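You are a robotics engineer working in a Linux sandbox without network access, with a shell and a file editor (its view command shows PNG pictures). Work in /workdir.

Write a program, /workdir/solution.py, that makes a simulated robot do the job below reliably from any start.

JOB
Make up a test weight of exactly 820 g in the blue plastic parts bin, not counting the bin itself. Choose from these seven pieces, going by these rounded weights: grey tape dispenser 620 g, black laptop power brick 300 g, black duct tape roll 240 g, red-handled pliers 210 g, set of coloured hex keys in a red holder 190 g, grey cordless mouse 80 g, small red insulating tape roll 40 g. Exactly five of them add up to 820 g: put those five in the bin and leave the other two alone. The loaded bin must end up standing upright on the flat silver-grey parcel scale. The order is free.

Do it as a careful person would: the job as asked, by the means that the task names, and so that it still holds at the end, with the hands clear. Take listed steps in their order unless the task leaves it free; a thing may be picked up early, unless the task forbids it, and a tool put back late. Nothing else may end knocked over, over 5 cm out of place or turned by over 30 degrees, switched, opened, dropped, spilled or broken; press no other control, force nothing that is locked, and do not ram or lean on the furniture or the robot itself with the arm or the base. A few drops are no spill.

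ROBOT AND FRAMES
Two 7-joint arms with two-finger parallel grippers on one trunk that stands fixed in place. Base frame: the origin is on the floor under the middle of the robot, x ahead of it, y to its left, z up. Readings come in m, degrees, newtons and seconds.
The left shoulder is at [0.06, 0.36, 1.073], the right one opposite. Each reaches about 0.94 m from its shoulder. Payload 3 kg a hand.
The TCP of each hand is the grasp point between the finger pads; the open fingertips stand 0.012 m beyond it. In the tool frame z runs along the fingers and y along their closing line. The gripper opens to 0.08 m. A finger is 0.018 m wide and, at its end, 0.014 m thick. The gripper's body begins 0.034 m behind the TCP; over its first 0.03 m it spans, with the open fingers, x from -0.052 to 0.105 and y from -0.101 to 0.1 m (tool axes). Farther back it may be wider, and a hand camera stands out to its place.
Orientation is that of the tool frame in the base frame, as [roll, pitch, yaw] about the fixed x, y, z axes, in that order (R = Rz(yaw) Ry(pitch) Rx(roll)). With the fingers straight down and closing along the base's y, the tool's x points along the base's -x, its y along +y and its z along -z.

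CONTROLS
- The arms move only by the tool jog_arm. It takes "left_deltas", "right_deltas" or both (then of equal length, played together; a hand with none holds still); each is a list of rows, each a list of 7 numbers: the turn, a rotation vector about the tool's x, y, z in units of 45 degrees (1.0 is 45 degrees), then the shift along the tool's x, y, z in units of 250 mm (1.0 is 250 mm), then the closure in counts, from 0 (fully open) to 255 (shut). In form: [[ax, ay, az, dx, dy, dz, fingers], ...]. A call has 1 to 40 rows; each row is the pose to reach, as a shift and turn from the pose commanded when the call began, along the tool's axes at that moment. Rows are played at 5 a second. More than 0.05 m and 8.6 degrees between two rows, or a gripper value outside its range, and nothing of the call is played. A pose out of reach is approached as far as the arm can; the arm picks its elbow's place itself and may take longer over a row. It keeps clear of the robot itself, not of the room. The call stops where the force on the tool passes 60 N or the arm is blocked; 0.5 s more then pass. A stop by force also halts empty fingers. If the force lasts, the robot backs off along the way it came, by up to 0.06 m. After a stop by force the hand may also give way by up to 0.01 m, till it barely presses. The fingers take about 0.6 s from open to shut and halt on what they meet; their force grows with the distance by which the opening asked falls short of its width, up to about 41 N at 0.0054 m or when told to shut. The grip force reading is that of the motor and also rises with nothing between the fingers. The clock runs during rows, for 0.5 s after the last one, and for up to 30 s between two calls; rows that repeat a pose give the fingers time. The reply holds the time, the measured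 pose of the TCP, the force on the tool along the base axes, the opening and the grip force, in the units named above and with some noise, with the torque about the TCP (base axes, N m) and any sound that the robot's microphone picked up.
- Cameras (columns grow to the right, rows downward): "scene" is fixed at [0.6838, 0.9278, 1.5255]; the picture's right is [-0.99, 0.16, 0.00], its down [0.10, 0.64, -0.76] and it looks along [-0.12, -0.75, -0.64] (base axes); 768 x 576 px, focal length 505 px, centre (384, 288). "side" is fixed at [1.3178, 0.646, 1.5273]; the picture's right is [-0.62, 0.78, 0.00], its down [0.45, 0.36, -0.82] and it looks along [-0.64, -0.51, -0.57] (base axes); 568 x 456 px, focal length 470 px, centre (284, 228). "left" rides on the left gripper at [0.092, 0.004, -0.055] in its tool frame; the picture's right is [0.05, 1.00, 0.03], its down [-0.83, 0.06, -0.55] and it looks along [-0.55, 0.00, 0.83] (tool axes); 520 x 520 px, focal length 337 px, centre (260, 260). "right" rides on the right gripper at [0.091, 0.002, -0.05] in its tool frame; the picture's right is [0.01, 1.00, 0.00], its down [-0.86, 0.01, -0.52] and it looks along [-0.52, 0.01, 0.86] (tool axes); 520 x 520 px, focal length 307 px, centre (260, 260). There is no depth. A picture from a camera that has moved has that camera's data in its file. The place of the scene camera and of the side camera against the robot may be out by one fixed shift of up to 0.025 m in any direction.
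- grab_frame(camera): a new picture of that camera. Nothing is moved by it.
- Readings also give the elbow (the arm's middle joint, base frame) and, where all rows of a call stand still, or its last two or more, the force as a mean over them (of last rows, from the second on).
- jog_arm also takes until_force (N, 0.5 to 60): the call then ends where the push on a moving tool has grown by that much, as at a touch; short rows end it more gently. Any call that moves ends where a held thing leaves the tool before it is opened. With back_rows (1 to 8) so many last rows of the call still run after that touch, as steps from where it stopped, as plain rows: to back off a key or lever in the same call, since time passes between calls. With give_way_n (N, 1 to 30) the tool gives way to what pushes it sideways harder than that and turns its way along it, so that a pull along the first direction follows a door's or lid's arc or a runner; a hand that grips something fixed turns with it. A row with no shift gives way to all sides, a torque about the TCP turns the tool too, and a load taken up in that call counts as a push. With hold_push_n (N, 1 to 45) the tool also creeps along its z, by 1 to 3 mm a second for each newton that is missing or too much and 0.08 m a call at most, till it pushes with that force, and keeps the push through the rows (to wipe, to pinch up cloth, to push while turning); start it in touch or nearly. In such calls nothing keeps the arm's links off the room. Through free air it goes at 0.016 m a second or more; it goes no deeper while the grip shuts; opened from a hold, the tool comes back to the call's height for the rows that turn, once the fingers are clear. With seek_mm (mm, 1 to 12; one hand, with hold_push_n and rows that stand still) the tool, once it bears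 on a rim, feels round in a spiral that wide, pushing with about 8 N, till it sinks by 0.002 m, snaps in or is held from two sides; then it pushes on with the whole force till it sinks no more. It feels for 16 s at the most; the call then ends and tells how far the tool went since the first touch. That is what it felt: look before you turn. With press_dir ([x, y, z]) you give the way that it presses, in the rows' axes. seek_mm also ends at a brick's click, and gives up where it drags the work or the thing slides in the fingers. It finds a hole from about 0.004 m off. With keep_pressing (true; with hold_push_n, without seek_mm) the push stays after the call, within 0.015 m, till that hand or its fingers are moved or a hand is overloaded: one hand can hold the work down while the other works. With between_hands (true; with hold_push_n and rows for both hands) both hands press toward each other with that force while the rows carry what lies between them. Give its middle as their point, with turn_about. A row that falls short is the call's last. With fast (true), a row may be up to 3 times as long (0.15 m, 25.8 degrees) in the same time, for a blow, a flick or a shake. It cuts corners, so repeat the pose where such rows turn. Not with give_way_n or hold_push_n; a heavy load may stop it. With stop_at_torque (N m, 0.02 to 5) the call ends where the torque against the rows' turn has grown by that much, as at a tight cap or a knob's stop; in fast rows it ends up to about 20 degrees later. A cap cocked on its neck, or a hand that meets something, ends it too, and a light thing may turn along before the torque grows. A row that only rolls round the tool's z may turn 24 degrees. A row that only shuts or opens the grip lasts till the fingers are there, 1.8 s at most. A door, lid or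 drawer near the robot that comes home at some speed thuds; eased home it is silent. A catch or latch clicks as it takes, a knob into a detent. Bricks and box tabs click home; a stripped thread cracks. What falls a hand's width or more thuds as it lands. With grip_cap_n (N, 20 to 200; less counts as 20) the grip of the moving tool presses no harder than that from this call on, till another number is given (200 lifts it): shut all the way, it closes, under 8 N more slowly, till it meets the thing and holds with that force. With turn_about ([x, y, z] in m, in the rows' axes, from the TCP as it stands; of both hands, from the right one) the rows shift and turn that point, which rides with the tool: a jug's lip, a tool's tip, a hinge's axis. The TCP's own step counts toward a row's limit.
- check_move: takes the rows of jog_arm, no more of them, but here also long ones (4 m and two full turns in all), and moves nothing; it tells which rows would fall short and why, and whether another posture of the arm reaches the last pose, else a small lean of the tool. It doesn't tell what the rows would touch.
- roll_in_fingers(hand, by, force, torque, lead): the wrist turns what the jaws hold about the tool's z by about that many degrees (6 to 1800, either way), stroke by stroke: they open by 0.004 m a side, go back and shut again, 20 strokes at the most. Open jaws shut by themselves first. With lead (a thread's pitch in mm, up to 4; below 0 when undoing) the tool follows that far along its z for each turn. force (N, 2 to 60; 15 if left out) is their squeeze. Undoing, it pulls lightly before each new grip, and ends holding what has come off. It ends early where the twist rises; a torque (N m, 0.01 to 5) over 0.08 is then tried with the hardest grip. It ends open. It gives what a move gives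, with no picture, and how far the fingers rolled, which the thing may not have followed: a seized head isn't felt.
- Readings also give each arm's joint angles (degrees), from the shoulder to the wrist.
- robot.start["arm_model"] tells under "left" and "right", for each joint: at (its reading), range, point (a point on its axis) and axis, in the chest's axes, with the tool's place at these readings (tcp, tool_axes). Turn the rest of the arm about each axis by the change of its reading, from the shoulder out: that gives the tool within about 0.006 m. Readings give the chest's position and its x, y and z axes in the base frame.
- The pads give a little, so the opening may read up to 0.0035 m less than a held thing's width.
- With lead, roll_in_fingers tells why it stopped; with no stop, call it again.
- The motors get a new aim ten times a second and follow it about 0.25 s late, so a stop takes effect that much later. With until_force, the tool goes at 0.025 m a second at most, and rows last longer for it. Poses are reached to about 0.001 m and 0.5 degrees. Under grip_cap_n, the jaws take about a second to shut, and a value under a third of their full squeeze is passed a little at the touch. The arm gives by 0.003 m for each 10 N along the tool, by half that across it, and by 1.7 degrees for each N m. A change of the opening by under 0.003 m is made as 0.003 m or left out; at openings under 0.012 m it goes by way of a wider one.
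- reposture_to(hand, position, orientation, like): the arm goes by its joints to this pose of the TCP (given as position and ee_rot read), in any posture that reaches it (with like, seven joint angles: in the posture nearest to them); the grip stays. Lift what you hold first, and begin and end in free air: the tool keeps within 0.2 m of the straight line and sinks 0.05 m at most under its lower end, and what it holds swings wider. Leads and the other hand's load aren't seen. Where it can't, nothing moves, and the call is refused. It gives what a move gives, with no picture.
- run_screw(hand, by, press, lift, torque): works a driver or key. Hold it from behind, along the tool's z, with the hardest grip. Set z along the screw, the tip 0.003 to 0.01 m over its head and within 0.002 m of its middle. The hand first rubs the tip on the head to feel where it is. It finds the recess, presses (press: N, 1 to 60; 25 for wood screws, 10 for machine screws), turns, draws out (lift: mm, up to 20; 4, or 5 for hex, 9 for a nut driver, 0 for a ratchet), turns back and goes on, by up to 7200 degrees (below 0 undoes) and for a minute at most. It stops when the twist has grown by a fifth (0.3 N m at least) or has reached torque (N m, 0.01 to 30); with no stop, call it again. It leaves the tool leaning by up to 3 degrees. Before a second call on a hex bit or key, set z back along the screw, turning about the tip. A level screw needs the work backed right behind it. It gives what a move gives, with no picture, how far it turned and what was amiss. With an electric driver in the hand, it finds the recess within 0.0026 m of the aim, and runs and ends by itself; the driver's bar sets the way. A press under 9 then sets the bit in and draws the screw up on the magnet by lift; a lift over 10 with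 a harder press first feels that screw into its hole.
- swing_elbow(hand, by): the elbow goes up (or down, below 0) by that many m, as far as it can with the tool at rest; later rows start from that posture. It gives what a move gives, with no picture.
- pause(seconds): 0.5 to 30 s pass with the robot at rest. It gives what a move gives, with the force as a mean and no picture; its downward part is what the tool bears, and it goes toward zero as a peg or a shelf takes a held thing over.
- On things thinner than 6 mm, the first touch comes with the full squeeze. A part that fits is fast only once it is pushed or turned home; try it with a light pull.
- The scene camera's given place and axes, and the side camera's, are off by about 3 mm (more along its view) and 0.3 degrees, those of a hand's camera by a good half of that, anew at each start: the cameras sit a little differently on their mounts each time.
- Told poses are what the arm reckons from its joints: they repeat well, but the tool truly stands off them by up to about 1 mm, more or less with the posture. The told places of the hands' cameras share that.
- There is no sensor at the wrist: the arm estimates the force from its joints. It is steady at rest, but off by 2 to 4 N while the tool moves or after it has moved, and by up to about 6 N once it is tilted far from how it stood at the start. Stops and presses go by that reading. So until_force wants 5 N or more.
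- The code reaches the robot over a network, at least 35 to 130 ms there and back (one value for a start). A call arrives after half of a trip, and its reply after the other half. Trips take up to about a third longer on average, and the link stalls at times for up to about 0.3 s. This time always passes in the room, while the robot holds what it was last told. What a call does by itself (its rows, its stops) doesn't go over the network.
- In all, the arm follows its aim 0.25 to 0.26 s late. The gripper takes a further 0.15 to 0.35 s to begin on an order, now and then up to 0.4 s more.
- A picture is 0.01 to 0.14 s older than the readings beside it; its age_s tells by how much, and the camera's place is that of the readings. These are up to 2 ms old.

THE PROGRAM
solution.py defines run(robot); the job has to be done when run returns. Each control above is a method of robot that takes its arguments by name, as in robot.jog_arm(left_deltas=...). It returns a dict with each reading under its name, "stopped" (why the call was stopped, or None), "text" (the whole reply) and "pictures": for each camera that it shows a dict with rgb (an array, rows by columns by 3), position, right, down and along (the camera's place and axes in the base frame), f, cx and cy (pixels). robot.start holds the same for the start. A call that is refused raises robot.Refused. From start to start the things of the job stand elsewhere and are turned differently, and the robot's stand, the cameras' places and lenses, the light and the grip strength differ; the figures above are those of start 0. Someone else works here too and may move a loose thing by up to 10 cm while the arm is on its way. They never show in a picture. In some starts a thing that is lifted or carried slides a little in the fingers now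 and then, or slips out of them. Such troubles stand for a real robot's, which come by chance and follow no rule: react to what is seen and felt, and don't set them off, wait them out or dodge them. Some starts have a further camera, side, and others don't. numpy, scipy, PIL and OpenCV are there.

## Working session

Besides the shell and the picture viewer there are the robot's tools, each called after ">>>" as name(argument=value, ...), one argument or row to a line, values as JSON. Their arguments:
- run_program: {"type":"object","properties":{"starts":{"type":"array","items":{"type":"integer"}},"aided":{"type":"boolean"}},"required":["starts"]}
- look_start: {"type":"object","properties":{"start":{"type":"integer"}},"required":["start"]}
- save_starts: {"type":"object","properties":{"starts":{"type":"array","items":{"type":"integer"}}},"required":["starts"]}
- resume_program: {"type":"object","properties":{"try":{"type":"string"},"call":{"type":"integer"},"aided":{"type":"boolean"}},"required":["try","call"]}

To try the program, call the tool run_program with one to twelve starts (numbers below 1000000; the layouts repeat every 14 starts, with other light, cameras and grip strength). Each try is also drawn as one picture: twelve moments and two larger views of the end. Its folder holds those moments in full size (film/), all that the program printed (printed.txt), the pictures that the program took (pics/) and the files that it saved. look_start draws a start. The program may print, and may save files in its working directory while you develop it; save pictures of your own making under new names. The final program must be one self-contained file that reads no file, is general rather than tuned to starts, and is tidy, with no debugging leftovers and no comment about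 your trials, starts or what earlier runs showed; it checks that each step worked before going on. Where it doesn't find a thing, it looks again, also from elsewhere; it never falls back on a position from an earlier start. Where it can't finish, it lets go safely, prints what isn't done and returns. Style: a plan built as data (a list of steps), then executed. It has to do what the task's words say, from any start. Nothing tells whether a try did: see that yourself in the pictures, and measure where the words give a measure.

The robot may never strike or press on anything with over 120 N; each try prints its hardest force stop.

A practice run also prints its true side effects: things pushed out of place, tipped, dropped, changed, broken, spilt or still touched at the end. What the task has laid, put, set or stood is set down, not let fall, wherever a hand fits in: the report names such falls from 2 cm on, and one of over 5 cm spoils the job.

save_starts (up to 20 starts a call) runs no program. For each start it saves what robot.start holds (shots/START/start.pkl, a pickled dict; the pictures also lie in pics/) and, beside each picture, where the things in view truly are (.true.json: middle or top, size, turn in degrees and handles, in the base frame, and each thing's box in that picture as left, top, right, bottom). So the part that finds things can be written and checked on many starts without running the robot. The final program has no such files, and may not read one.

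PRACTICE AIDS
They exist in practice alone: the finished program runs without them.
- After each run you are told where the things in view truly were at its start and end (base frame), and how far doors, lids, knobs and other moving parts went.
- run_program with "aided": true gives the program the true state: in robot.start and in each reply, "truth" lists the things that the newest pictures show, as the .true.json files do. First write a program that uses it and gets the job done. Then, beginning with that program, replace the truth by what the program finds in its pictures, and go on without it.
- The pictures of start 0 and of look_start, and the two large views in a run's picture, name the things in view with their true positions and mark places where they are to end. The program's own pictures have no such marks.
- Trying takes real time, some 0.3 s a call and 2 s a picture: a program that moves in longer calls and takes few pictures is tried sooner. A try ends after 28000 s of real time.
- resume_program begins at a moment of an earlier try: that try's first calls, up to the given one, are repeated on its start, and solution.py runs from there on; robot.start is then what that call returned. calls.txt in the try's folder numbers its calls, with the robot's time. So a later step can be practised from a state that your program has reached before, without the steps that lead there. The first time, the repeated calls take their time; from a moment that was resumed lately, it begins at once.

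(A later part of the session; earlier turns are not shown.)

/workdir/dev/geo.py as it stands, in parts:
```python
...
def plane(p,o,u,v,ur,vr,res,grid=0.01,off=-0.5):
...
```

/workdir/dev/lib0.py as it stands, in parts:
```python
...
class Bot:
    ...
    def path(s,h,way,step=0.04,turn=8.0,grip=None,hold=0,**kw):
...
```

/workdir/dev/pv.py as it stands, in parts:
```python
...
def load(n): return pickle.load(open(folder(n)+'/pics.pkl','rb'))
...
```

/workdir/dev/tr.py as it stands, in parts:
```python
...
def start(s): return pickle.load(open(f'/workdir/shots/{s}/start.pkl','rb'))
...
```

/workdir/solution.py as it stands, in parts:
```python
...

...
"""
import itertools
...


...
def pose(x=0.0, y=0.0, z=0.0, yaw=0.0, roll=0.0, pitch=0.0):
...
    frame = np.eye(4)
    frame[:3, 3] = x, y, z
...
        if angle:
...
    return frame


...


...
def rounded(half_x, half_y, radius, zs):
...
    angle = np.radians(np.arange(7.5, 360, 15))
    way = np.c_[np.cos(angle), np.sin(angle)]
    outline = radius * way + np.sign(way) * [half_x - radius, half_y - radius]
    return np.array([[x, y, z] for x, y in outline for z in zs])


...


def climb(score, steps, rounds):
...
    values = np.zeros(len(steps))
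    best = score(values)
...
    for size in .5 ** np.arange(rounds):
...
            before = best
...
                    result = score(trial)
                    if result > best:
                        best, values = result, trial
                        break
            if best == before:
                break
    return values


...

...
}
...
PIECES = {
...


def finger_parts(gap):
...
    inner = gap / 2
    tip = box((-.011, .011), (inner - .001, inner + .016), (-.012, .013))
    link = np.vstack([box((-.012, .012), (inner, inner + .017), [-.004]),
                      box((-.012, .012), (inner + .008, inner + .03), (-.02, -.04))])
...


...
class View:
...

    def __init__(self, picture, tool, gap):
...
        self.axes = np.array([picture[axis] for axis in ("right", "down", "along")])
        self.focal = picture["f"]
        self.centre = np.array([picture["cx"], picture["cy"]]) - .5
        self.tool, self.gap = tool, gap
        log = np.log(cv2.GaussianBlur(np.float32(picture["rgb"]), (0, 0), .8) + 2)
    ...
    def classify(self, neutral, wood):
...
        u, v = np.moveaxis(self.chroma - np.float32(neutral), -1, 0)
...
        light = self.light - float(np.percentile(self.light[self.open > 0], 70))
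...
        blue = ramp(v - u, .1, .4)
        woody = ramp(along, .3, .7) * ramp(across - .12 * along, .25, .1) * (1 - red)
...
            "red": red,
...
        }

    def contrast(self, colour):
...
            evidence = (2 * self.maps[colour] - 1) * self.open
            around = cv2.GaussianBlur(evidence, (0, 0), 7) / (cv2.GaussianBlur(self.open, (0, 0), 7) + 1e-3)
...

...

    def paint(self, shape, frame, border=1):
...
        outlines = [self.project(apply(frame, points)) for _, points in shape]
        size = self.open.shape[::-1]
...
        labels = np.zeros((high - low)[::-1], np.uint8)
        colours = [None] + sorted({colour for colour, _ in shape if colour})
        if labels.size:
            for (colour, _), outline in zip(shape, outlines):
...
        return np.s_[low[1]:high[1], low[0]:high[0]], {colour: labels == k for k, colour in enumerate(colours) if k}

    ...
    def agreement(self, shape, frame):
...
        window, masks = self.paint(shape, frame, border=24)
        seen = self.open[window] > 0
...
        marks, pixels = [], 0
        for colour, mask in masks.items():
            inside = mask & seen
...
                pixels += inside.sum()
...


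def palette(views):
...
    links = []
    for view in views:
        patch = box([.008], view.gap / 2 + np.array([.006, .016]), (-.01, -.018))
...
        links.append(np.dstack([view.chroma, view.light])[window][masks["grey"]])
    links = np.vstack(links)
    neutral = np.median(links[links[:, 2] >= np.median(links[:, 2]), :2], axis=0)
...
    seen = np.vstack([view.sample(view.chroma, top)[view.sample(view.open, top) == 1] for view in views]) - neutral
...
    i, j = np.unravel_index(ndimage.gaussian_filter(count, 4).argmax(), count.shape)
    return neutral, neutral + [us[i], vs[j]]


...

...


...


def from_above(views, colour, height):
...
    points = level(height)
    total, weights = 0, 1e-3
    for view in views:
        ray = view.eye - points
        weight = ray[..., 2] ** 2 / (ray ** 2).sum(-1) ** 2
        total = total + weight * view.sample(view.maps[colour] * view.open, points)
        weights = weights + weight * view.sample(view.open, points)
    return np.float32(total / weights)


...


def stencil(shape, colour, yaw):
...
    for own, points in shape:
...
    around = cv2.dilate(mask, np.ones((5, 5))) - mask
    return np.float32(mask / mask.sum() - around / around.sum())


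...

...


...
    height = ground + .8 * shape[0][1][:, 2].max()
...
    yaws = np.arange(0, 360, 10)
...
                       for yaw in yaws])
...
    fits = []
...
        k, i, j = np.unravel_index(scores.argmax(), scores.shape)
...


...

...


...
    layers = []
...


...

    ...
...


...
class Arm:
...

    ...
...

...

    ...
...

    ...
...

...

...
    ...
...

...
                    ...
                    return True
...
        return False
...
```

View /workdir/view/a.jpg

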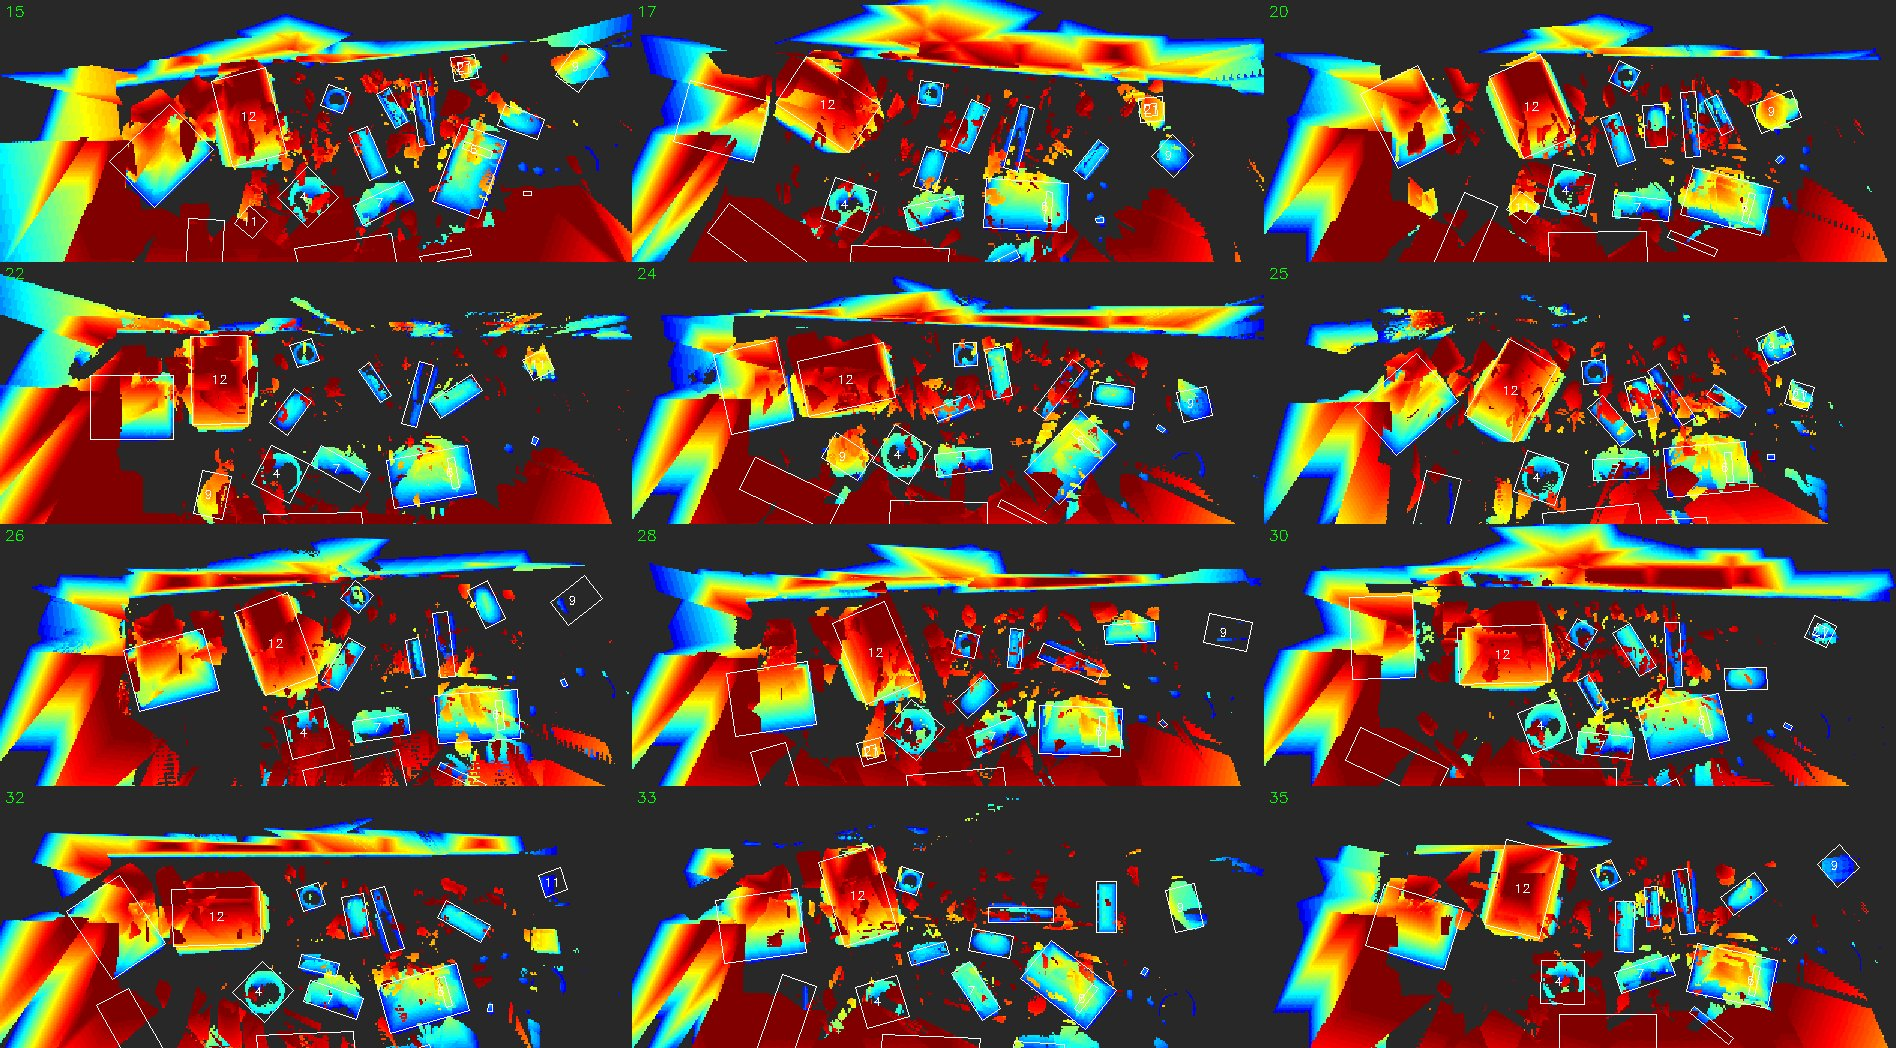

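```bash
cd /workdir/dev; cat > main.py <<'EOF'
"""Makes up an 820 g test weight in the blue parts bin and leaves the bin on the parcel scale.

The empty bin is stood on the scale first.  Each piece is then brought within reach of the
arm beside the scale, which lowers it into a place of its own in the bin.  Things are found
by fitting their shapes to the colours in the pictures of the hand cameras.
"""
import itertools
from collections import namedtuple

import cv2
import numpy as np
from scipy import ndimage
from scipy.spatial.transform import Rotation

inv, norm = np.linalg.inv, np.linalg.norm


class Trouble(Exception):
    """Something did not go as planned."""


# ---------------------------------------------------------------- geometry

def pose(x=0.0, y=0.0, z=0.0, yaw=0.0, roll=0.0, pitch=0.0):
    """A 4 x 4 frame from a position (m) and turns about z, then x, then y (degrees)."""
    frame = np.eye(4)
    frame[:3, 3] = x, y, z
    for angle, axis in ((yaw, 2), (roll, 0), (pitch, 1)):
        if angle:
            frame[:3, :3] = frame[:3, :3] @ cv2.Rodrigues(np.radians(angle) * np.eye(3)[axis])[0]
    return frame


DOWN = np.diag([-1.0, 1.0, -1.0, 1.0])  # the tool with its fingers down and its camera towards -x


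def up(frame, height):
    return pose(z=height) @ frame


def apply(frame, points):
    return points @ frame[:3, :3].T + frame[:3, 3]


def wrap(angle):
    return (angle + 180) % 360 - 180


def heading(frame):
    return np.degrees(np.arctan2(frame[1, 0] - frame[0, 1], frame[0, 0] + frame[1, 1]))


def apart(a, b):
    """How far two frames differ, counting a turn by what it does 5 cm from the middle."""
    return norm((a - b)[:3, 3]) + .05 * norm((a - b)[:3, 0])


def ramp(value, zero, one):
    return np.clip((value - zero) / (one - zero), 0, 1)


def box(xs, ys, zs):
    return np.array(list(itertools.product(xs, ys, zs)), float)


def rounded(half_x, half_y, radius, zs):
    """The corners of an upright prism over a rectangle with round corners."""
    angle = np.radians(np.arange(7.5, 360, 15))
    way = np.c_[np.cos(angle), np.sin(angle)]
    outline = radius * way + np.sign(way) * [half_x - radius, half_y - radius]
    return np.array([[x, y, z] for x, y in outline for z in zs])


def both_sides(points):
    return [points, points * [1, -1, 1]]


def fill(image, outline, value):
    """Paints the convex hull of points given in pixels."""
    cv2.fillConvexPoly(image, cv2.convexHull(np.int32(16 * outline)), value, shift=4)


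def climb(score, steps, rounds):
    """Pattern search, starting from zero, for the values with the highest score."""
    values = np.zeros(len(steps))
    best = score(values)
    moves = [move for move in np.diag(steps) if move.any()]
    for size in .5 ** np.arange(rounds):
        for _ in range(8):
            before = best
            for move in moves:
                for trial in (values + size * move, values - size * move):
                    result = score(trial)
                    if result > best:
                        best, values = result, trial
                        break
            if best == before:
                break
    return values


# ------------------------------------------------------------------ things
# A thing's frame lies in the middle of its underside.  The pieces are longest along x, the
# pliers' jaws point to +x, the bin's low front to +y and the scale's display to -y.

def pliers_parts():
    rings = [np.vstack([box([x], (y - r, y + r), (.005, .011)), box([x], (y - r / 2, y + r / 2), (.002, .014))])
             for x, y, r in ((-.087, .0205, .006), (-.05, .0208, .0065), (-.02, .0185, .0072),
                             (.007, .015, .0085), (.017, .0125, .0065))]
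    jaws = np.vstack([box([x], (-y, y), (.004, .012)) for x, y in ((.033, .011), (.07, .0125), (.088, .006))])
    return [("grey", jaws)] + [("red", part) for pair in zip(rings, rings[1:]) for part in both_sides(np.vstack(pair))]


def keys_parts():
    cheek = np.vstack([box((-.0525, .0525), (.013, .018), (.004, .024)), box((-.049, .049), (.013, .018), (0, .028))])
    return [("red", part) for part in both_sides(cheek)] + [("motley", box((-.036, .036), (-.012, .012), [.024]))]


# What the cameras see of each thing: convex parts with their colours, painted in this order.
SHAPES = {
    "bin": [("blue", rounded(.075, .1175, .006, (0, .066))),
            ("blue", box((-.072, .072), (-.1175, -.107), (0, .125))),
            ("blue", box((-.075, -.072), (-.115, .1175), (0, .125))),
            ("blue", box((.072, .075), (-.115, .1175), (0, .125)))],
    "scale": [("silver", rounded(.085, .11, .015, (.015, .018)))],
    "brick": [("black", rounded(.067, .0255, .005, (.017, .027)))],
    "tape": [("red", rounded(.031, .031, .031, (0, .019))), (None, rounded(.019, .019, .019, [.019]))],
    "pliers": pliers_parts(),
    "keys": keys_parts(),
    "mouse": [("grey", np.vstack([rounded(.056, .012, .012, (.002, .012)), rounded(.051, .029, .029, (.002, .012)),
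                                  rounded(.042, .022, .022, [.024]), rounded(.022, .01, .01, [.034])]))],
}
TITLES = {"bin": "parts bin", "scale": "parcel scale", "brick": "power brick", "tape": "insulating tape",
          "pliers": "pliers", "keys": "hex keys", "mouse": "mouse"}
PLATE = .018                          # height of the scale
BUTTON = np.array([.0544, -.086, 0])  # its tare button, which has to stay untouched
JAW_TIP = pose(.0875)                 # the pliers are tilted about this point

# turns: the yaws at which a piece looks the same; pinches: (x, y, width) where it can be picked up;
# hold, width: the grip with which the hand fits into the bin; slot: where the piece is let go there.
Piece = namedtuple("Piece", "turns pinches hold width slot")
PIECES = {
    "brick": Piece((0, 180), [(x, 0, .052) for x in (0, -.018, .018, -.035, .035)],
                   pose(-.033, 0, .024, pitch=25), .052, pose(0, -.006, .008)),
    "keys": Piece((0, 180), [(x, 0, .036) for x in (0, -.015, .015, -.03, .03)],
                  pose(-.02, 0, .024, pitch=25), .036, pose(-.012, .062, .012, roll=11)),
    "tape": Piece(range(0, 360, 20), [(0, 0, .062), (0, -.023, .0155)],
                  pose(0, -.023, .018, pitch=18), .0155, pose(-.03, .068, .036)),
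    "mouse": Piece((0, 180), [(0, 0, .057)],
                   pose(-.008, 0, .0175, pitch=22), .056, pose(-.005, -.007, .036)),
    "pliers": Piece((0,), [(-.005, 0, .046), (-.025, 0, .051), (.045, 0, .023)],
                    pose(-.066, 0, .016, pitch=-20), .054, pose(0, -.102, .004, -90, pitch=35) @ inv(JAW_TIP)),
}


def corners(name):
    return np.vstack([points for _, points in SHAPES[name]])


def underside(name):
    """Points spread over the footprint of a thing."""
    x, y, _ = abs(corners(name)).max(0)
    return box(np.linspace(-x, x, 9), np.linspace(-y, y, 9), [0])


def finger_parts(gap):
    """What the fingers hide from the hand's camera, as convex parts in the tool frame."""
    inner = gap / 2
    tip = box((-.011, .011), (inner - .001, inner + .016), (-.012, .013))
    link = np.vstack([box((-.012, .012), (inner, inner + .017), [-.004]),
                      box((-.012, .012), (inner + .008, inner + .03), (-.02, -.04))])
    return both_sides(tip) + both_sides(link) + [box((-.02, .021), (-.1, .1), (-.033, -.05))]


FINGER = np.vstack([box((-.009, 0, .009), (0, .007, .014), (.012, -.004)), box((-.01, 0, .01), [.026], [-.017])])
HAND = np.vstack([box((-.02, 0, .02), np.linspace(-.101, .101, 21), (-.034, -.07, -.105)),
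                  box((-.052, -.035), (-.017, 0, .017), (-.04, -.078)),
                  rounded(.05, .05, .05, (-.11, -.16, -.21))[::2]]
                 + [box([x], (-.015, 0, .015), [z]) for x, z in ((.05, -.078), (.076, -.06), (.1, -.044), (.113, -.065))])


def finger_points(gap):
    return np.vstack(both_sides(FINGER + [0, gap / 2, 0]))


# ------------------------------------------------------------------ seeing

CELL = .004
ZONE = np.dstack(np.mgrid[.36:1.08:CELL, -.8:.88:CELL])  # the part of the room that is mapped
LIKELY_HEIGHT = .78                                      # middle of the range in which a bench top is sought


def level(height):
    return np.dstack([ZONE, np.full(ZONE.shape[:2], height)])


class View:
    """A picture of a hand camera, with a map (0 to 1) of where it shows each colour."""

    def __init__(self, picture, tool, gap):
        self.eye = np.array(picture["position"], float)
        self.axes = np.array([picture[axis] for axis in ("right", "down", "along")])
        self.focal = picture["f"]
        self.centre = np.array([picture["cx"], picture["cy"]]) - .5
        self.tool, self.gap = tool, gap
        log = np.log(cv2.GaussianBlur(np.float32(picture["rgb"]), (0, 0), .8) + 2)
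        self.chroma = log[..., [0, 2]] - log[..., [1]]
        self.light = log[..., 1].copy()
        self.open = np.ones_like(self.light)
        for part in finger_parts(gap):
            fill(self.open, self.project(apply(tool, part)), 0)
        self.maps, self.contrasts = {}, {}

    def project(self, points):
        ray = (points - self.eye) @ self.axes.T
        return self.centre + self.focal * ray[..., :2] / np.maximum(ray[..., 2:], .005)

    def sample(self, image, points):
        pixels = np.float32(self.project(points))
        return cv2.remap(image, pixels[..., 0], pixels[..., 1], cv2.INTER_LINEAR)

    def classify(self, neutral, wood):
        """Fills in the colour maps, given how this camera renders grey and the table's wood."""
        u, v = np.moveaxis(self.chroma - np.float32(neutral), -1, 0)
        wood_u, wood_v = map(float, wood - neutral)
        size = (wood_u ** 2 + wood_v ** 2) ** .5
        along, across = (u * wood_u + v * wood_v) / size ** 2, abs(u * wood_v - v * wood_u) / size
        light = self.light - float(np.percentile(self.light[self.open > 0], 70))
        dark, bright = ramp(light, -.7, -1.3), ramp(light, .05, .3)
        red = ramp(u + .35 * v - max(wood_u + .35 * wood_v, .1), .15, .45)
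        blue = ramp(v - u, .1, .4)
        woody = ramp(along, .3, .7) * ramp(across - .12 * along, .25, .1) * (1 - red)
        plain = ramp(along, .75, .3) * ramp(across, .35, .2) * ramp(v - u, .5, .25) * (1 - red)
        self.maps = {
            "wood": woody,
            "red": red,
            "blue": np.maximum(blue, .5 * (1 - woody)),
            "black": np.maximum(plain * ramp(light, -.1, -.6), dark * ramp(along, 1.1, .7) * (1 - red) * (1 - blue)),
            "grey": plain * (1 - .4 * dark),
            "silver": plain * (1 - .6 * dark - .3 * bright),
            "motley": 1 - .7 * np.maximum(woody, red),
        }

    def contrast(self, colour):
        """Evidence for a colour, stressed near the edges of its patches."""
        if colour not in self.contrasts:
            evidence = (2 * self.maps[colour] - 1) * self.open
            around = cv2.GaussianBlur(evidence, (0, 0), 7) / (cv2.GaussianBlur(self.open, (0, 0), 7) + 1e-3)
            self.contrasts[colour] = evidence - .7 * around * self.open
        return self.contrasts[colour]

    def grain(self):
        """The fine pattern of the bare table."""
        bare = cv2.erode(np.float32(self.maps["wood"] * self.open > .5), np.ones((9, 9)))
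        detail = cv2.GaussianBlur(self.light, (0, 0), 1.2) - cv2.GaussianBlur(self.light, (0, 0), 3)
        return np.clip(detail, -.02, .02) * bare

    def paint(self, shape, frame, border=1):
        """The window of the picture in which a shape would show, and a mask there for each colour."""
        outlines = [self.project(apply(frame, points)) for _, points in shape]
        size = self.open.shape[::-1]
        low = np.clip(np.vstack(outlines).min(0) - border, 0, size).astype(int)
        high = np.clip(np.vstack(outlines).max(0) + border + 1, 0, size).astype(int)
        labels = np.zeros((high - low)[::-1], np.uint8)
        colours = [None] + sorted({colour for colour, _ in shape if colour})
        if labels.size:
            for (colour, _), outline in zip(shape, outlines):
                fill(labels, outline - low, colours.index(colour))
        return np.s_[low[1]:high[1], low[0]:high[0]], {colour: labels == k for k, colour in enumerate(colours) if k}

    def score(self, shape, frame):
        window, masks = self.paint(shape, frame)
        return sum(self.contrast(colour)[window][mask].sum() for colour, mask in masks.items())

    def agreement(self, shape, frame):
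        """How well a shape stands out at a pose (1 at best), and on how many pixels that rests."""
        window, masks = self.paint(shape, frame, border=24)
        seen = self.open[window] > 0
        rim = int(np.clip(.008 * self.focal / norm(frame[:3, 3] - self.eye), 2, 22))
        brush = np.ones((2 * rim + 1, 2 * rim + 1))
        marks, pixels = [], 0
        for colour, mask in masks.items():
            inside = mask & seen
            edge = (cv2.erode(np.uint8(mask), brush) < mask) & seen
            around = (cv2.dilate(np.uint8(mask), brush) > mask) & seen
            if min(edge.sum(), around.sum()) >= 20:
                found = self.maps[colour][window]
                marks.append(min(found[inside].mean(), found[edge].mean()) - found[around].mean())
                pixels += inside.sum()
        return (np.mean(marks), pixels) if marks else (0.0, 0)


def palette(views):
    """How a camera renders grey (its own fingers) and the wood of the table."""
    links = []
    for view in views:
        patch = box([.008], view.gap / 2 + np.array([.006, .016]), (-.01, -.018))
        window, masks = view.paint([("grey", part) for part in both_sides(patch)], view.tool)
        links.append(np.dstack([view.chroma, view.light])[window][masks["grey"]])
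    links = np.vstack(links)
    neutral = np.median(links[links[:, 2] >= np.median(links[:, 2]), :2], axis=0)
    top = level(LIKELY_HEIGHT)[ZONE[:, 0, 0] > .58]
    seen = np.vstack([view.sample(view.chroma, top)[view.sample(view.open, top) == 1] for view in views]) - neutral
    warm = seen[seen[:, 0] - seen[:, 1] > .16]
    count, us, vs = np.histogram2d(*warm.T, [np.arange(-.3, .8, .01), np.arange(-2, .3, .01)])
    i, j = np.unravel_index(ndimage.gaussian_filter(count, 4).argmax(), count.shape)
    return neutral, neutral + [us[i], vs[j]]


def grain_match(views):
    """A function that tells how well the views' grain coincides, by table height and camera offset."""
    grains = [view.grain() for view in views]

    def match(height, offset=np.zeros(3)):
        layers = np.array([view.sample(grain, level(height) - view.tool[:3, :3] @ offset)
                           for view, grain in zip(views, grains)])
        return (layers.sum(0) ** 2).sum() / ((layers ** 2).sum() + 1e-9)
    return match


def table_height(views):
    match = grain_match(views)
    rough = max(LIKELY_HEIGHT + np.arange(-.07, .071, .005), key=match)
    return rough + climb(lambda change: match(rough + change[0]), [.002], 3)[0]


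def camera_offset(views, ground):
    """How far a hand's camera sits from its told place, in the tool frame."""
    match = grain_match(views)
    return climb(lambda offset: match(ground, offset) - 1300 * offset @ offset, [.0015] * 3, 3)


def from_above(views, colour, height):
    """The views' mean evidence for a colour on a level plane."""
    points = level(height)
    total, weights = 0, 1e-3
    for view in views:
        ray = view.eye - points
        weight = ray[..., 2] ** 2 / (ray ** 2).sum(-1) ** 2
        total = total + weight * view.sample(view.maps[colour] * view.open, points)
        weights = weights + weight * view.sample(view.open, points)
    return np.float32(total / weights)


def table_top(views, ground):
    """The cells of the zone that belong to the table."""
    patches, _ = ndimage.label(ndimage.binary_opening(from_above(views, "wood", ground) > .85, iterations=3))
    if not patches.any():
        raise Trouble("the table is not to be seen")
    largest = np.bincount(patches[patches > 0]).argmax()
    top = np.zeros(patches.shape, np.uint8)
    fill(top, np.argwhere(patches == largest)[:, ::-1], 1)
    return top > 0


def stencil(shape, colour, yaw):
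    """A filter that answers to the parts of one colour as they look from above."""
    half = int(max(norm(points[:, :2], axis=1).max() for _, points in shape) / CELL) + 5
    mask = np.zeros((2 * half + 1, 2 * half + 1), np.uint8)
    for own, points in shape:
        fill(mask, apply(pose(yaw=yaw), points)[:, 1::-1] / CELL + half, int(own == colour))
    around = cv2.dilate(mask, np.ones((5, 5))) - mask
    return np.float32(mask / mask.sum() - around / around.sum())


def quality(name, frame, views):
    marks, pixels = np.array([view.agreement(SHAPES[name], frame) for view in views]).T
    return marks @ pixels / (pixels.sum() + 50)


def refine(name, frame, views, rounds=5):
    """Slides and turns a thing on its support to where it fits the views best."""
    def moved(change):
        return pose(*frame[:3, 3]) @ pose(*change[:2], 0, change[2]) @ pose(*-frame[:3, 3]) @ frame

    turn = 0 if name == "tape" else .25 / abs(corners(name)[:, :2]).max()
    return moved(climb(lambda change: sum(view.score(SHAPES[name], moved(change)) for view in views),
                       (.004, .004, turn), rounds))


def search(name, views, ground, allowed):
    """The best fit of a thing that stands on the ground with its middle in an allowed cell."""
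    shape = SHAPES[name]
    height = ground + .8 * shape[0][1][:, 2].max()
    maps = {colour: from_above(views, colour, height) for colour in {colour for colour, _ in shape if colour}}
    yaws = np.arange(0, 360, 10)
    scores = np.array([sum(cv2.filter2D(found, -1, stencil(shape, colour, yaw)) for colour, found in maps.items())
                       for yaw in yaws])
    scores[:, ~allowed] = -9
    fits = []
    for _ in range(3):
        k, i, j = np.unravel_index(scores.argmax(), scores.shape)
        scores[:, norm(ZONE - ZONE[i, j], axis=-1) < .05] = -9
        ways = [refine(name, pose(*ZONE[i, j], ground, yaws[k] + turn), views, 3) for turn in (0, 180)]
        fits.append(max(ways, key=lambda frame: sum(view.score(shape, frame) for view in views)))
    return max(fits, key=lambda frame: quality(name, frame, views))


def facing(scale, views):
    """The scale's frame, turned so that the end with the display and the button is at -y."""
    strip = box(np.arange(-.07, .07, .002), np.linspace(-.103, -.069, 18), [PLATE]).reshape(-1, 18, 3)
    off = strip - BUTTON
    spots = [norm(off[..., :2], axis=-1) < .009, (abs(strip[..., 0]) < .027) & (abs(off[..., 1]) < .012)]

    def marked(frame):
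        marks = [0.0]
        for view in views:
            points = apply(frame, strip)
            if view.sample(view.open * (view.maps["blue"] < .9), points).mean() > .97:
                light = view.sample(view.light, points)
                odd = abs(light - np.linspace(light[:, 0], light[:, -1], 18, axis=1))
                marks.append(min(odd[spot].mean() for spot in spots))
        return np.median(marks)
    return max((scale, scale @ pose(yaw=180)), key=marked)


def clutter_map(views, ground, table, known):
    """Heights of whatever else stands on the table: the space through which no view sees bare wood."""
    layers = []
    for view in views:
        explained = np.zeros_like(view.open)
        for name, frame in known.items():
            fill(explained, view.project(apply(frame, np.vstack([corners(name), corners(name) * [1, 1, 0]]))), 1)
        counts = view.open * (1 - cv2.dilate(explained, np.ones((9, 9))))
        layers.append(np.dstack([view.maps["wood"] * view.open, (1 - view.maps["wood"]) * counts]))
    heights = np.zeros(table.shape, np.float32)
    footing = np.zeros(table.shape, bool)
    for height in np.arange(.005, .15, .005):
        free, taken = np.moveaxis(sum(view.sample(layer, level(ground + height))
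                                      for view, layer in zip(views, layers)), -1, 0)
        solid = table & (taken > 2.5) & (taken > 3 * free)
        if height < .1:
            footing |= solid
        heights[solid & footing] = height
    return heights


class Space:
    """Tells how far points are from everything that stands on the table."""
    FINE, RISE, LAYERS = CELL / 2, .005, 56

    def __init__(self, ground, clutter, known):
        self.origin = np.array([*(ZONE[0, 0] - self.FINE / 2), ground])
        heights = np.kron(clutter, np.ones((2, 2), np.float32))
        for name, frame in known.items():
            for _, part in SHAPES[name]:
                points = apply(frame, part) - self.origin
                patch = np.zeros_like(heights)
                fill(patch, points[:, 1::-1] / self.FINE, points[:, 2].max())
                heights = np.maximum(heights, patch)
        self.room = np.empty((self.LAYERS, *heights.shape), np.float16)
        room = 1.0
        for layer in range(self.LAYERS):
            solid = np.uint8(heights > layer * self.RISE)
            outside, inside = (cv2.distanceTransform(mask, cv2.DIST_L2, 3) for mask in (1 - solid, solid))
            sideways = self.FINE * (outside - inside)
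            room = np.minimum(sideways, np.maximum(room, -self.RISE / 2) + self.RISE)
            self.room[layer] = room

    def clearance(self, points):
        cells = np.rint((points - self.origin) / [self.FINE, self.FINE, self.RISE])[:, [2, 0, 1]]
        return float(self.room[tuple(np.clip(cells, 0, np.array(self.room.shape) - 1).astype(int).T)].min())

    def risk(self, points, margin):
        """0 where the points keep the margin, 1 where they touch something, more where they run into it."""
        return max(0.0, 1 - self.clearance(points) / margin) ** 2


# ------------------------------------------------------------------ moving

class Arm:
    """One arm, with its gripper and its camera."""
    REACH, TWIST, OPEN = .703, 148, .08

    def __init__(self, robot, side):
        self.robot, self.side = robot, side
        self.sign = 1 if side == "left" else -1
        self.shoulder = np.array([.06, .36 * self.sign, 1.073])
        self.rest = pose(.44, .42 * self.sign, 1.15) @ DOWN
        self.read(robot.start)
        self.aim, self.opening = self.at, self.gap
        self.palette, self.offset = None, np.zeros(3)

    def read(self, reply):
        self.at = pose(*reply[self.side + "_position"])
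        self.at[:3, :3] = Rotation.from_euler("xyz", reply[self.side + "_ee_rot"], degrees=True).as_matrix()
        self.gap = reply[self.side + "_finger_gap"]
        self.force = np.array(reply[self.side + "_wrist_force"])

    def wrist(self, tool):
        """Where the forearm ends."""
        axis = tool[:3, 2]
        joint = tool[:3, 3] - .207 * axis
        out = joint - self.shoulder
        out -= (out @ axis) * axis
        return joint - .088 * out / norm(out)

    def stretch(self, tool):
        return norm(self.wrist(tool) - self.shoulder)

    def easy_heading(self, tool):
        """The heading of the hand at which its last joint is in the middle of its range."""
        x, y, _ = tool[:3, 3] - self.shoulder
        return np.degrees(np.arctan2(y, x)) - 45 * self.sign

    def twist(self, tool):
        return wrap(heading(tool @ DOWN) - self.easy_heading(tool))

    def strain(self, tool):
        """Near 0 for a comfortable pose, 10 or more for one out of reach."""
        stretch, twist = self.stretch(tool), abs(self.twist(tool))
        beyond = max(stretch - self.REACH, (twist - self.TWIST) / 300)
        return (.1 * ramp(stretch, self.REACH - .03, self.REACH) + .1 * (twist / self.TWIST) ** 4
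                + (10 + 100 * beyond if beyond > 0 else 0))

    def bulk(self, tool):
        """Points on the hand and under the forearm."""
        forearm = np.linspace(self.wrist(tool), self.shoulder + [0, 0, .15], 30)[:12] - [0, 0, .06]
        return np.vstack([apply(tool, HAND), forearm, forearm + [0, .04, .02], forearm + [0, -.04, .02]])

    def drawn_in(self, tool):
        """The pose, moved towards the shoulder as far as it takes to be in reach."""
        way = (self.shoulder - tool[:3, 3]) * [1, 1, 0]
        for _ in range(40):
            if self.stretch(tool) <= self.REACH:
                break
            tool = pose(*.003 * way / norm(way)) @ tool
        return tool

    def route(self, start, end, step):
        """Poses along a straight line, turning the way that the last joint allows."""
        yaws = [self.easy_heading(tool) + self.twist(tool) for tool in (start, end)]
        leans = [Rotation.from_matrix((tool @ DOWN @ pose(yaw=-yaw))[:3, :3]).as_rotvec()
                 for tool, yaw in zip((start, end), yaws)]
        turn = np.hypot(yaws[1] - yaws[0], np.degrees(norm(leans[1] - leans[0])))
        count = int(max(norm((end - start)[:3, 3]) / step, turn / 6.5)) + 1
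        poses = []
        for row in np.linspace([*start[:3, 3], yaws[0], *leans[0]], [*end[:3, 3], yaws[1], *leans[1]], count + 1)[1:]:
            tool = pose(*row[:4]) @ DOWN
            tool[:3, :3] = cv2.Rodrigues(row[4:])[0] @ tool[:3, :3]
            poses.append(tool)
        return poses

    def move(self, *goals, step=.035, until_force=None):
        """Goes through the goals.  With until_force, returns whether a touch ended the move."""
        poses = [tool for pair in zip((self.aim, *goals), goals) for tool in self.route(*pair, step)]
        options = {"until_force": until_force} if until_force else {}
        poses += [] if until_force else poses[-1:]
        for first in range(0, len(poses), 40):
            batch = poses[first:first + 40]
            closure = int(np.clip(round(255 * (1 - self.opening / self.OPEN)), 0, 255))
            rows = [[*(Rotation.from_matrix(delta[:3, :3]).as_rotvec(degrees=True) / 45).tolist(),
                     *(delta[:3, 3] / .25).tolist(), closure] for delta in inv(self.aim) @ batch]
            reply = self.robot.jog_arm(**{self.side + "_deltas": rows}, **options)
            self.read(reply)
            self.aim = batch[-1]
            if reply["stopped"] or norm((self.aim - self.at)[:3, 3]) > .008:
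                self.aim = self.at
                if until_force and reply["stopped"]:
                    return True
                raise Trouble(f"the {self.side} arm stopped short ({reply['stopped'] or 'out of reach'})")
        return False

    def set_opening(self, opening):
        self.opening = min(opening, self.OPEN)
        self.move(self.aim)

    def look(self):
        view = View(self.robot.grab_frame(camera=self.side)["pictures"][self.side], self.at, self.gap)
        view.eye += self.at[:3, :3] @ self.offset
        if self.palette:
            view.classify(*self.palette)
        return view


EOF
cat > job0.py <<'EOF'
# Poses of the left hand from which the table is surveyed, as (x, y, z, yaw, pitch).
SURVEY = {"left": [(.52, .12, 1.2, 0, 5), (.52, .38, 1.2, 0, 5), (.52, .64, 1.2, 0, 5), (.68, .72, 1.18, -80, 0),
                   (.77, .56, 1.18, -150, 15), (.79, .34, 1.18, -165, 15), (.75, .12, 1.18, -180, 15)],
          "right": [(.52, -.44, 1.2, -10, 5), (.52, -.24, 1.2, 0, 5), (.52, -.05, 1.2, 0, 5), (.66, -.05, 1.18, 90, 0),
                    (.75, -.12, 1.18, 180, 15), (.79, -.38, 1.18, 165, 15), (.72, -.42, 1.18, 90, 10)]}
def run(robot):
    arms=[Arm(robot,s) for s in ('left','right')]
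    for a in arms: a.move(a.rest)
    for a in arms:
        for x,y,z,w,p in SURVEY[a.side]:
            T=pose(x,y,z,w,pitch=p)@DOWN; a.move(T); a.look(); print(a.side,round(a.stretch(T),3),round(a.twist(T)),file=LOG)
        a.move(a.rest)
    a=arms[1]; z0=true('bin')[2,3]; P=true('tape'); a.set_opening(.02)
    T=pose(P[0,3],P[1,3],z0+.012)@DOWN; T=max((T@pose(x,y) for x in (0,-.03) for y in(-.07,.07)),key=lambda T:min(norm((T-true(n))[:2,3])-abs(corners(n)[:,:2]).max() for n in SHAPES))
    a.move(up(T,.2),up(T,.012)); r=a.move(up(T,-.012),step=.002,until_force=8); print('touch',r,round((a.at[2,3]-z0)*1000,1),a.force); a.move(up(T,.2))
EOF
cat > harness.py <<'EOF'

# ---- dev harness
import pickle as _pk, sys as _sys, time as _time
LOG=open('log.txt','w'); PICS=[]; TRUTH={}
NAMES=dict(bin='parts bin',scale='parcel scale',brick='laptop power brick',keys='hex key set',pliers='pliers',mouse='cordless mouse',tape='insulating tape')
def true(n):
    t=TRUTH[NAMES[n]]; return pose(*t['centre'][:2],t['centre'][2]-t['size'][2]/2,t['yaw']+dict(bin=180,mouse=90).get(n,0))@pose(0,.0095*(n=='pliers'))
def _stack():
    f=_sys._getframe(2); out=[]; name=''
    while f:
        if 'self' in f.f_locals and type(f.f_locals['self']).__name__=='Job':
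            out.append(f.f_code.co_name); name=name or f.f_locals.get('name') or ''
        f=f.f_back
    return '<'.join(out[:3])+' '+str(name),name
class _Spy:
    def __init__(s,r): s.r=r; s.start=r.start; s.last=r.start; s.n=0; s.note(r.start)
    def note(s,r):
        for t in r.get('truth',[]): TRUTH[t['name']]=t
    def __getattr__(s,k):
        f=getattr(s.r,k)
        if k=='Refused': return f
        def call(**kw):
            r=f(**kw); s.note(r); s.n+=1; tag,name=_stack(); A=lambda v,m=1:np.round(np.array(v)*m,1).tolist()
            if k=='grab_frame':
                c=kw['camera']; T=pose(*s.last[c+'_position']); T[:3,:3]=Rotation.from_euler('xyz',s.last[c+'_ee_rot'],degrees=True).as_matrix()
                p=dict(r['pictures'][c]); p.update(tag=tag,cam=c,tool=T,gap=s.last[c+'_finger_gap'],truth=dict(TRUTH),call=s.n); p['jpg']=cv2.imencode('.png',p.pop('rgb'))[1]; PICS.append(p)
                x=''
                if name in NAMES and NAMES[name] in TRUTH:
                    t=TRUTH[NAMES[name]]; x=f"true in tool {A((inv(T@DOWN)@[*t['centre'],1])[:3],1000)} yaw {wrap(heading(true(name))-heading(T@DOWN)):.0f} tilt {t['tilt']} at {t['centre']} {t['yaw']}"+('' if any(q['name']==t['name'] for q in r['truth']) else ' STALE')
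                print(f'{s.n:3d}   pic#{len(PICS)-1} {c[0]} {tag}',x,file=LOG)
            else:
                s.last=r; c='left' if 'left_deltas' in kw or kw.get('hand')=='left' else 'right'
                print(f"{s.n:3d} t{r['t']:.0f} {c[0]} {tag}",A(r[c+'_position'],1000),'F',r[c+'_wrist_force'],'gap',r[c+'_finger_gap'],r[c+'_grasp_force'],'STOP '+str(r['stopped'])[:40] if r['stopped'] else '',*[(q,r[q]) for q in r if 'reach' in q or 'sound' in q or 'heard' in q],file=LOG)
            return r
        return call
_run=run; _print=print
def print(*a,**k):
    _print(*a,**k)
    if 'file' not in k: _print('>>>',*a,file=LOG)
def run(robot):
    try: _run(_Spy(robot))
    finally:
        _pk.dump(PICS,open('pics.pkl','wb')); LOG.flush()
EOF
cat main.py job0.py harness.py > ../solution.py; cd /tmp && python3 -c "
import sys; sys.path.insert(0,'/workdir'); from solution import *
import pickle
class R: start=pickle.load(open('/workdir/shots/0/start.pkl','rb'))
for s in SURVEY:
    a=Arm(R,s); print([(round(a.stretch(T),3),round(a.twist(T))) for x,y,z,w,p in SURVEY[s] for T in [pose(x,y,z,w,pitch=p)@DOWN]])
" | sed 's/np.float64//g'; df -h /workdir | tail -1; du -sh /workdir/runs
```

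```text
[((0.562), 73), ((0.519), 43), ((0.577), 14), ((0.703), -65), ((0.665), -121), ((0.659), -118), ((0.66), -116)]
[((0.523), -45), ((0.529), -60), ((0.59), -79), ((0.666), 18), ((0.66), 116), ((0.658), 122), ((0.651), 50)]
/dev/vda        252G  2.1G   80G   3% /
532M	/workdir/runs
```

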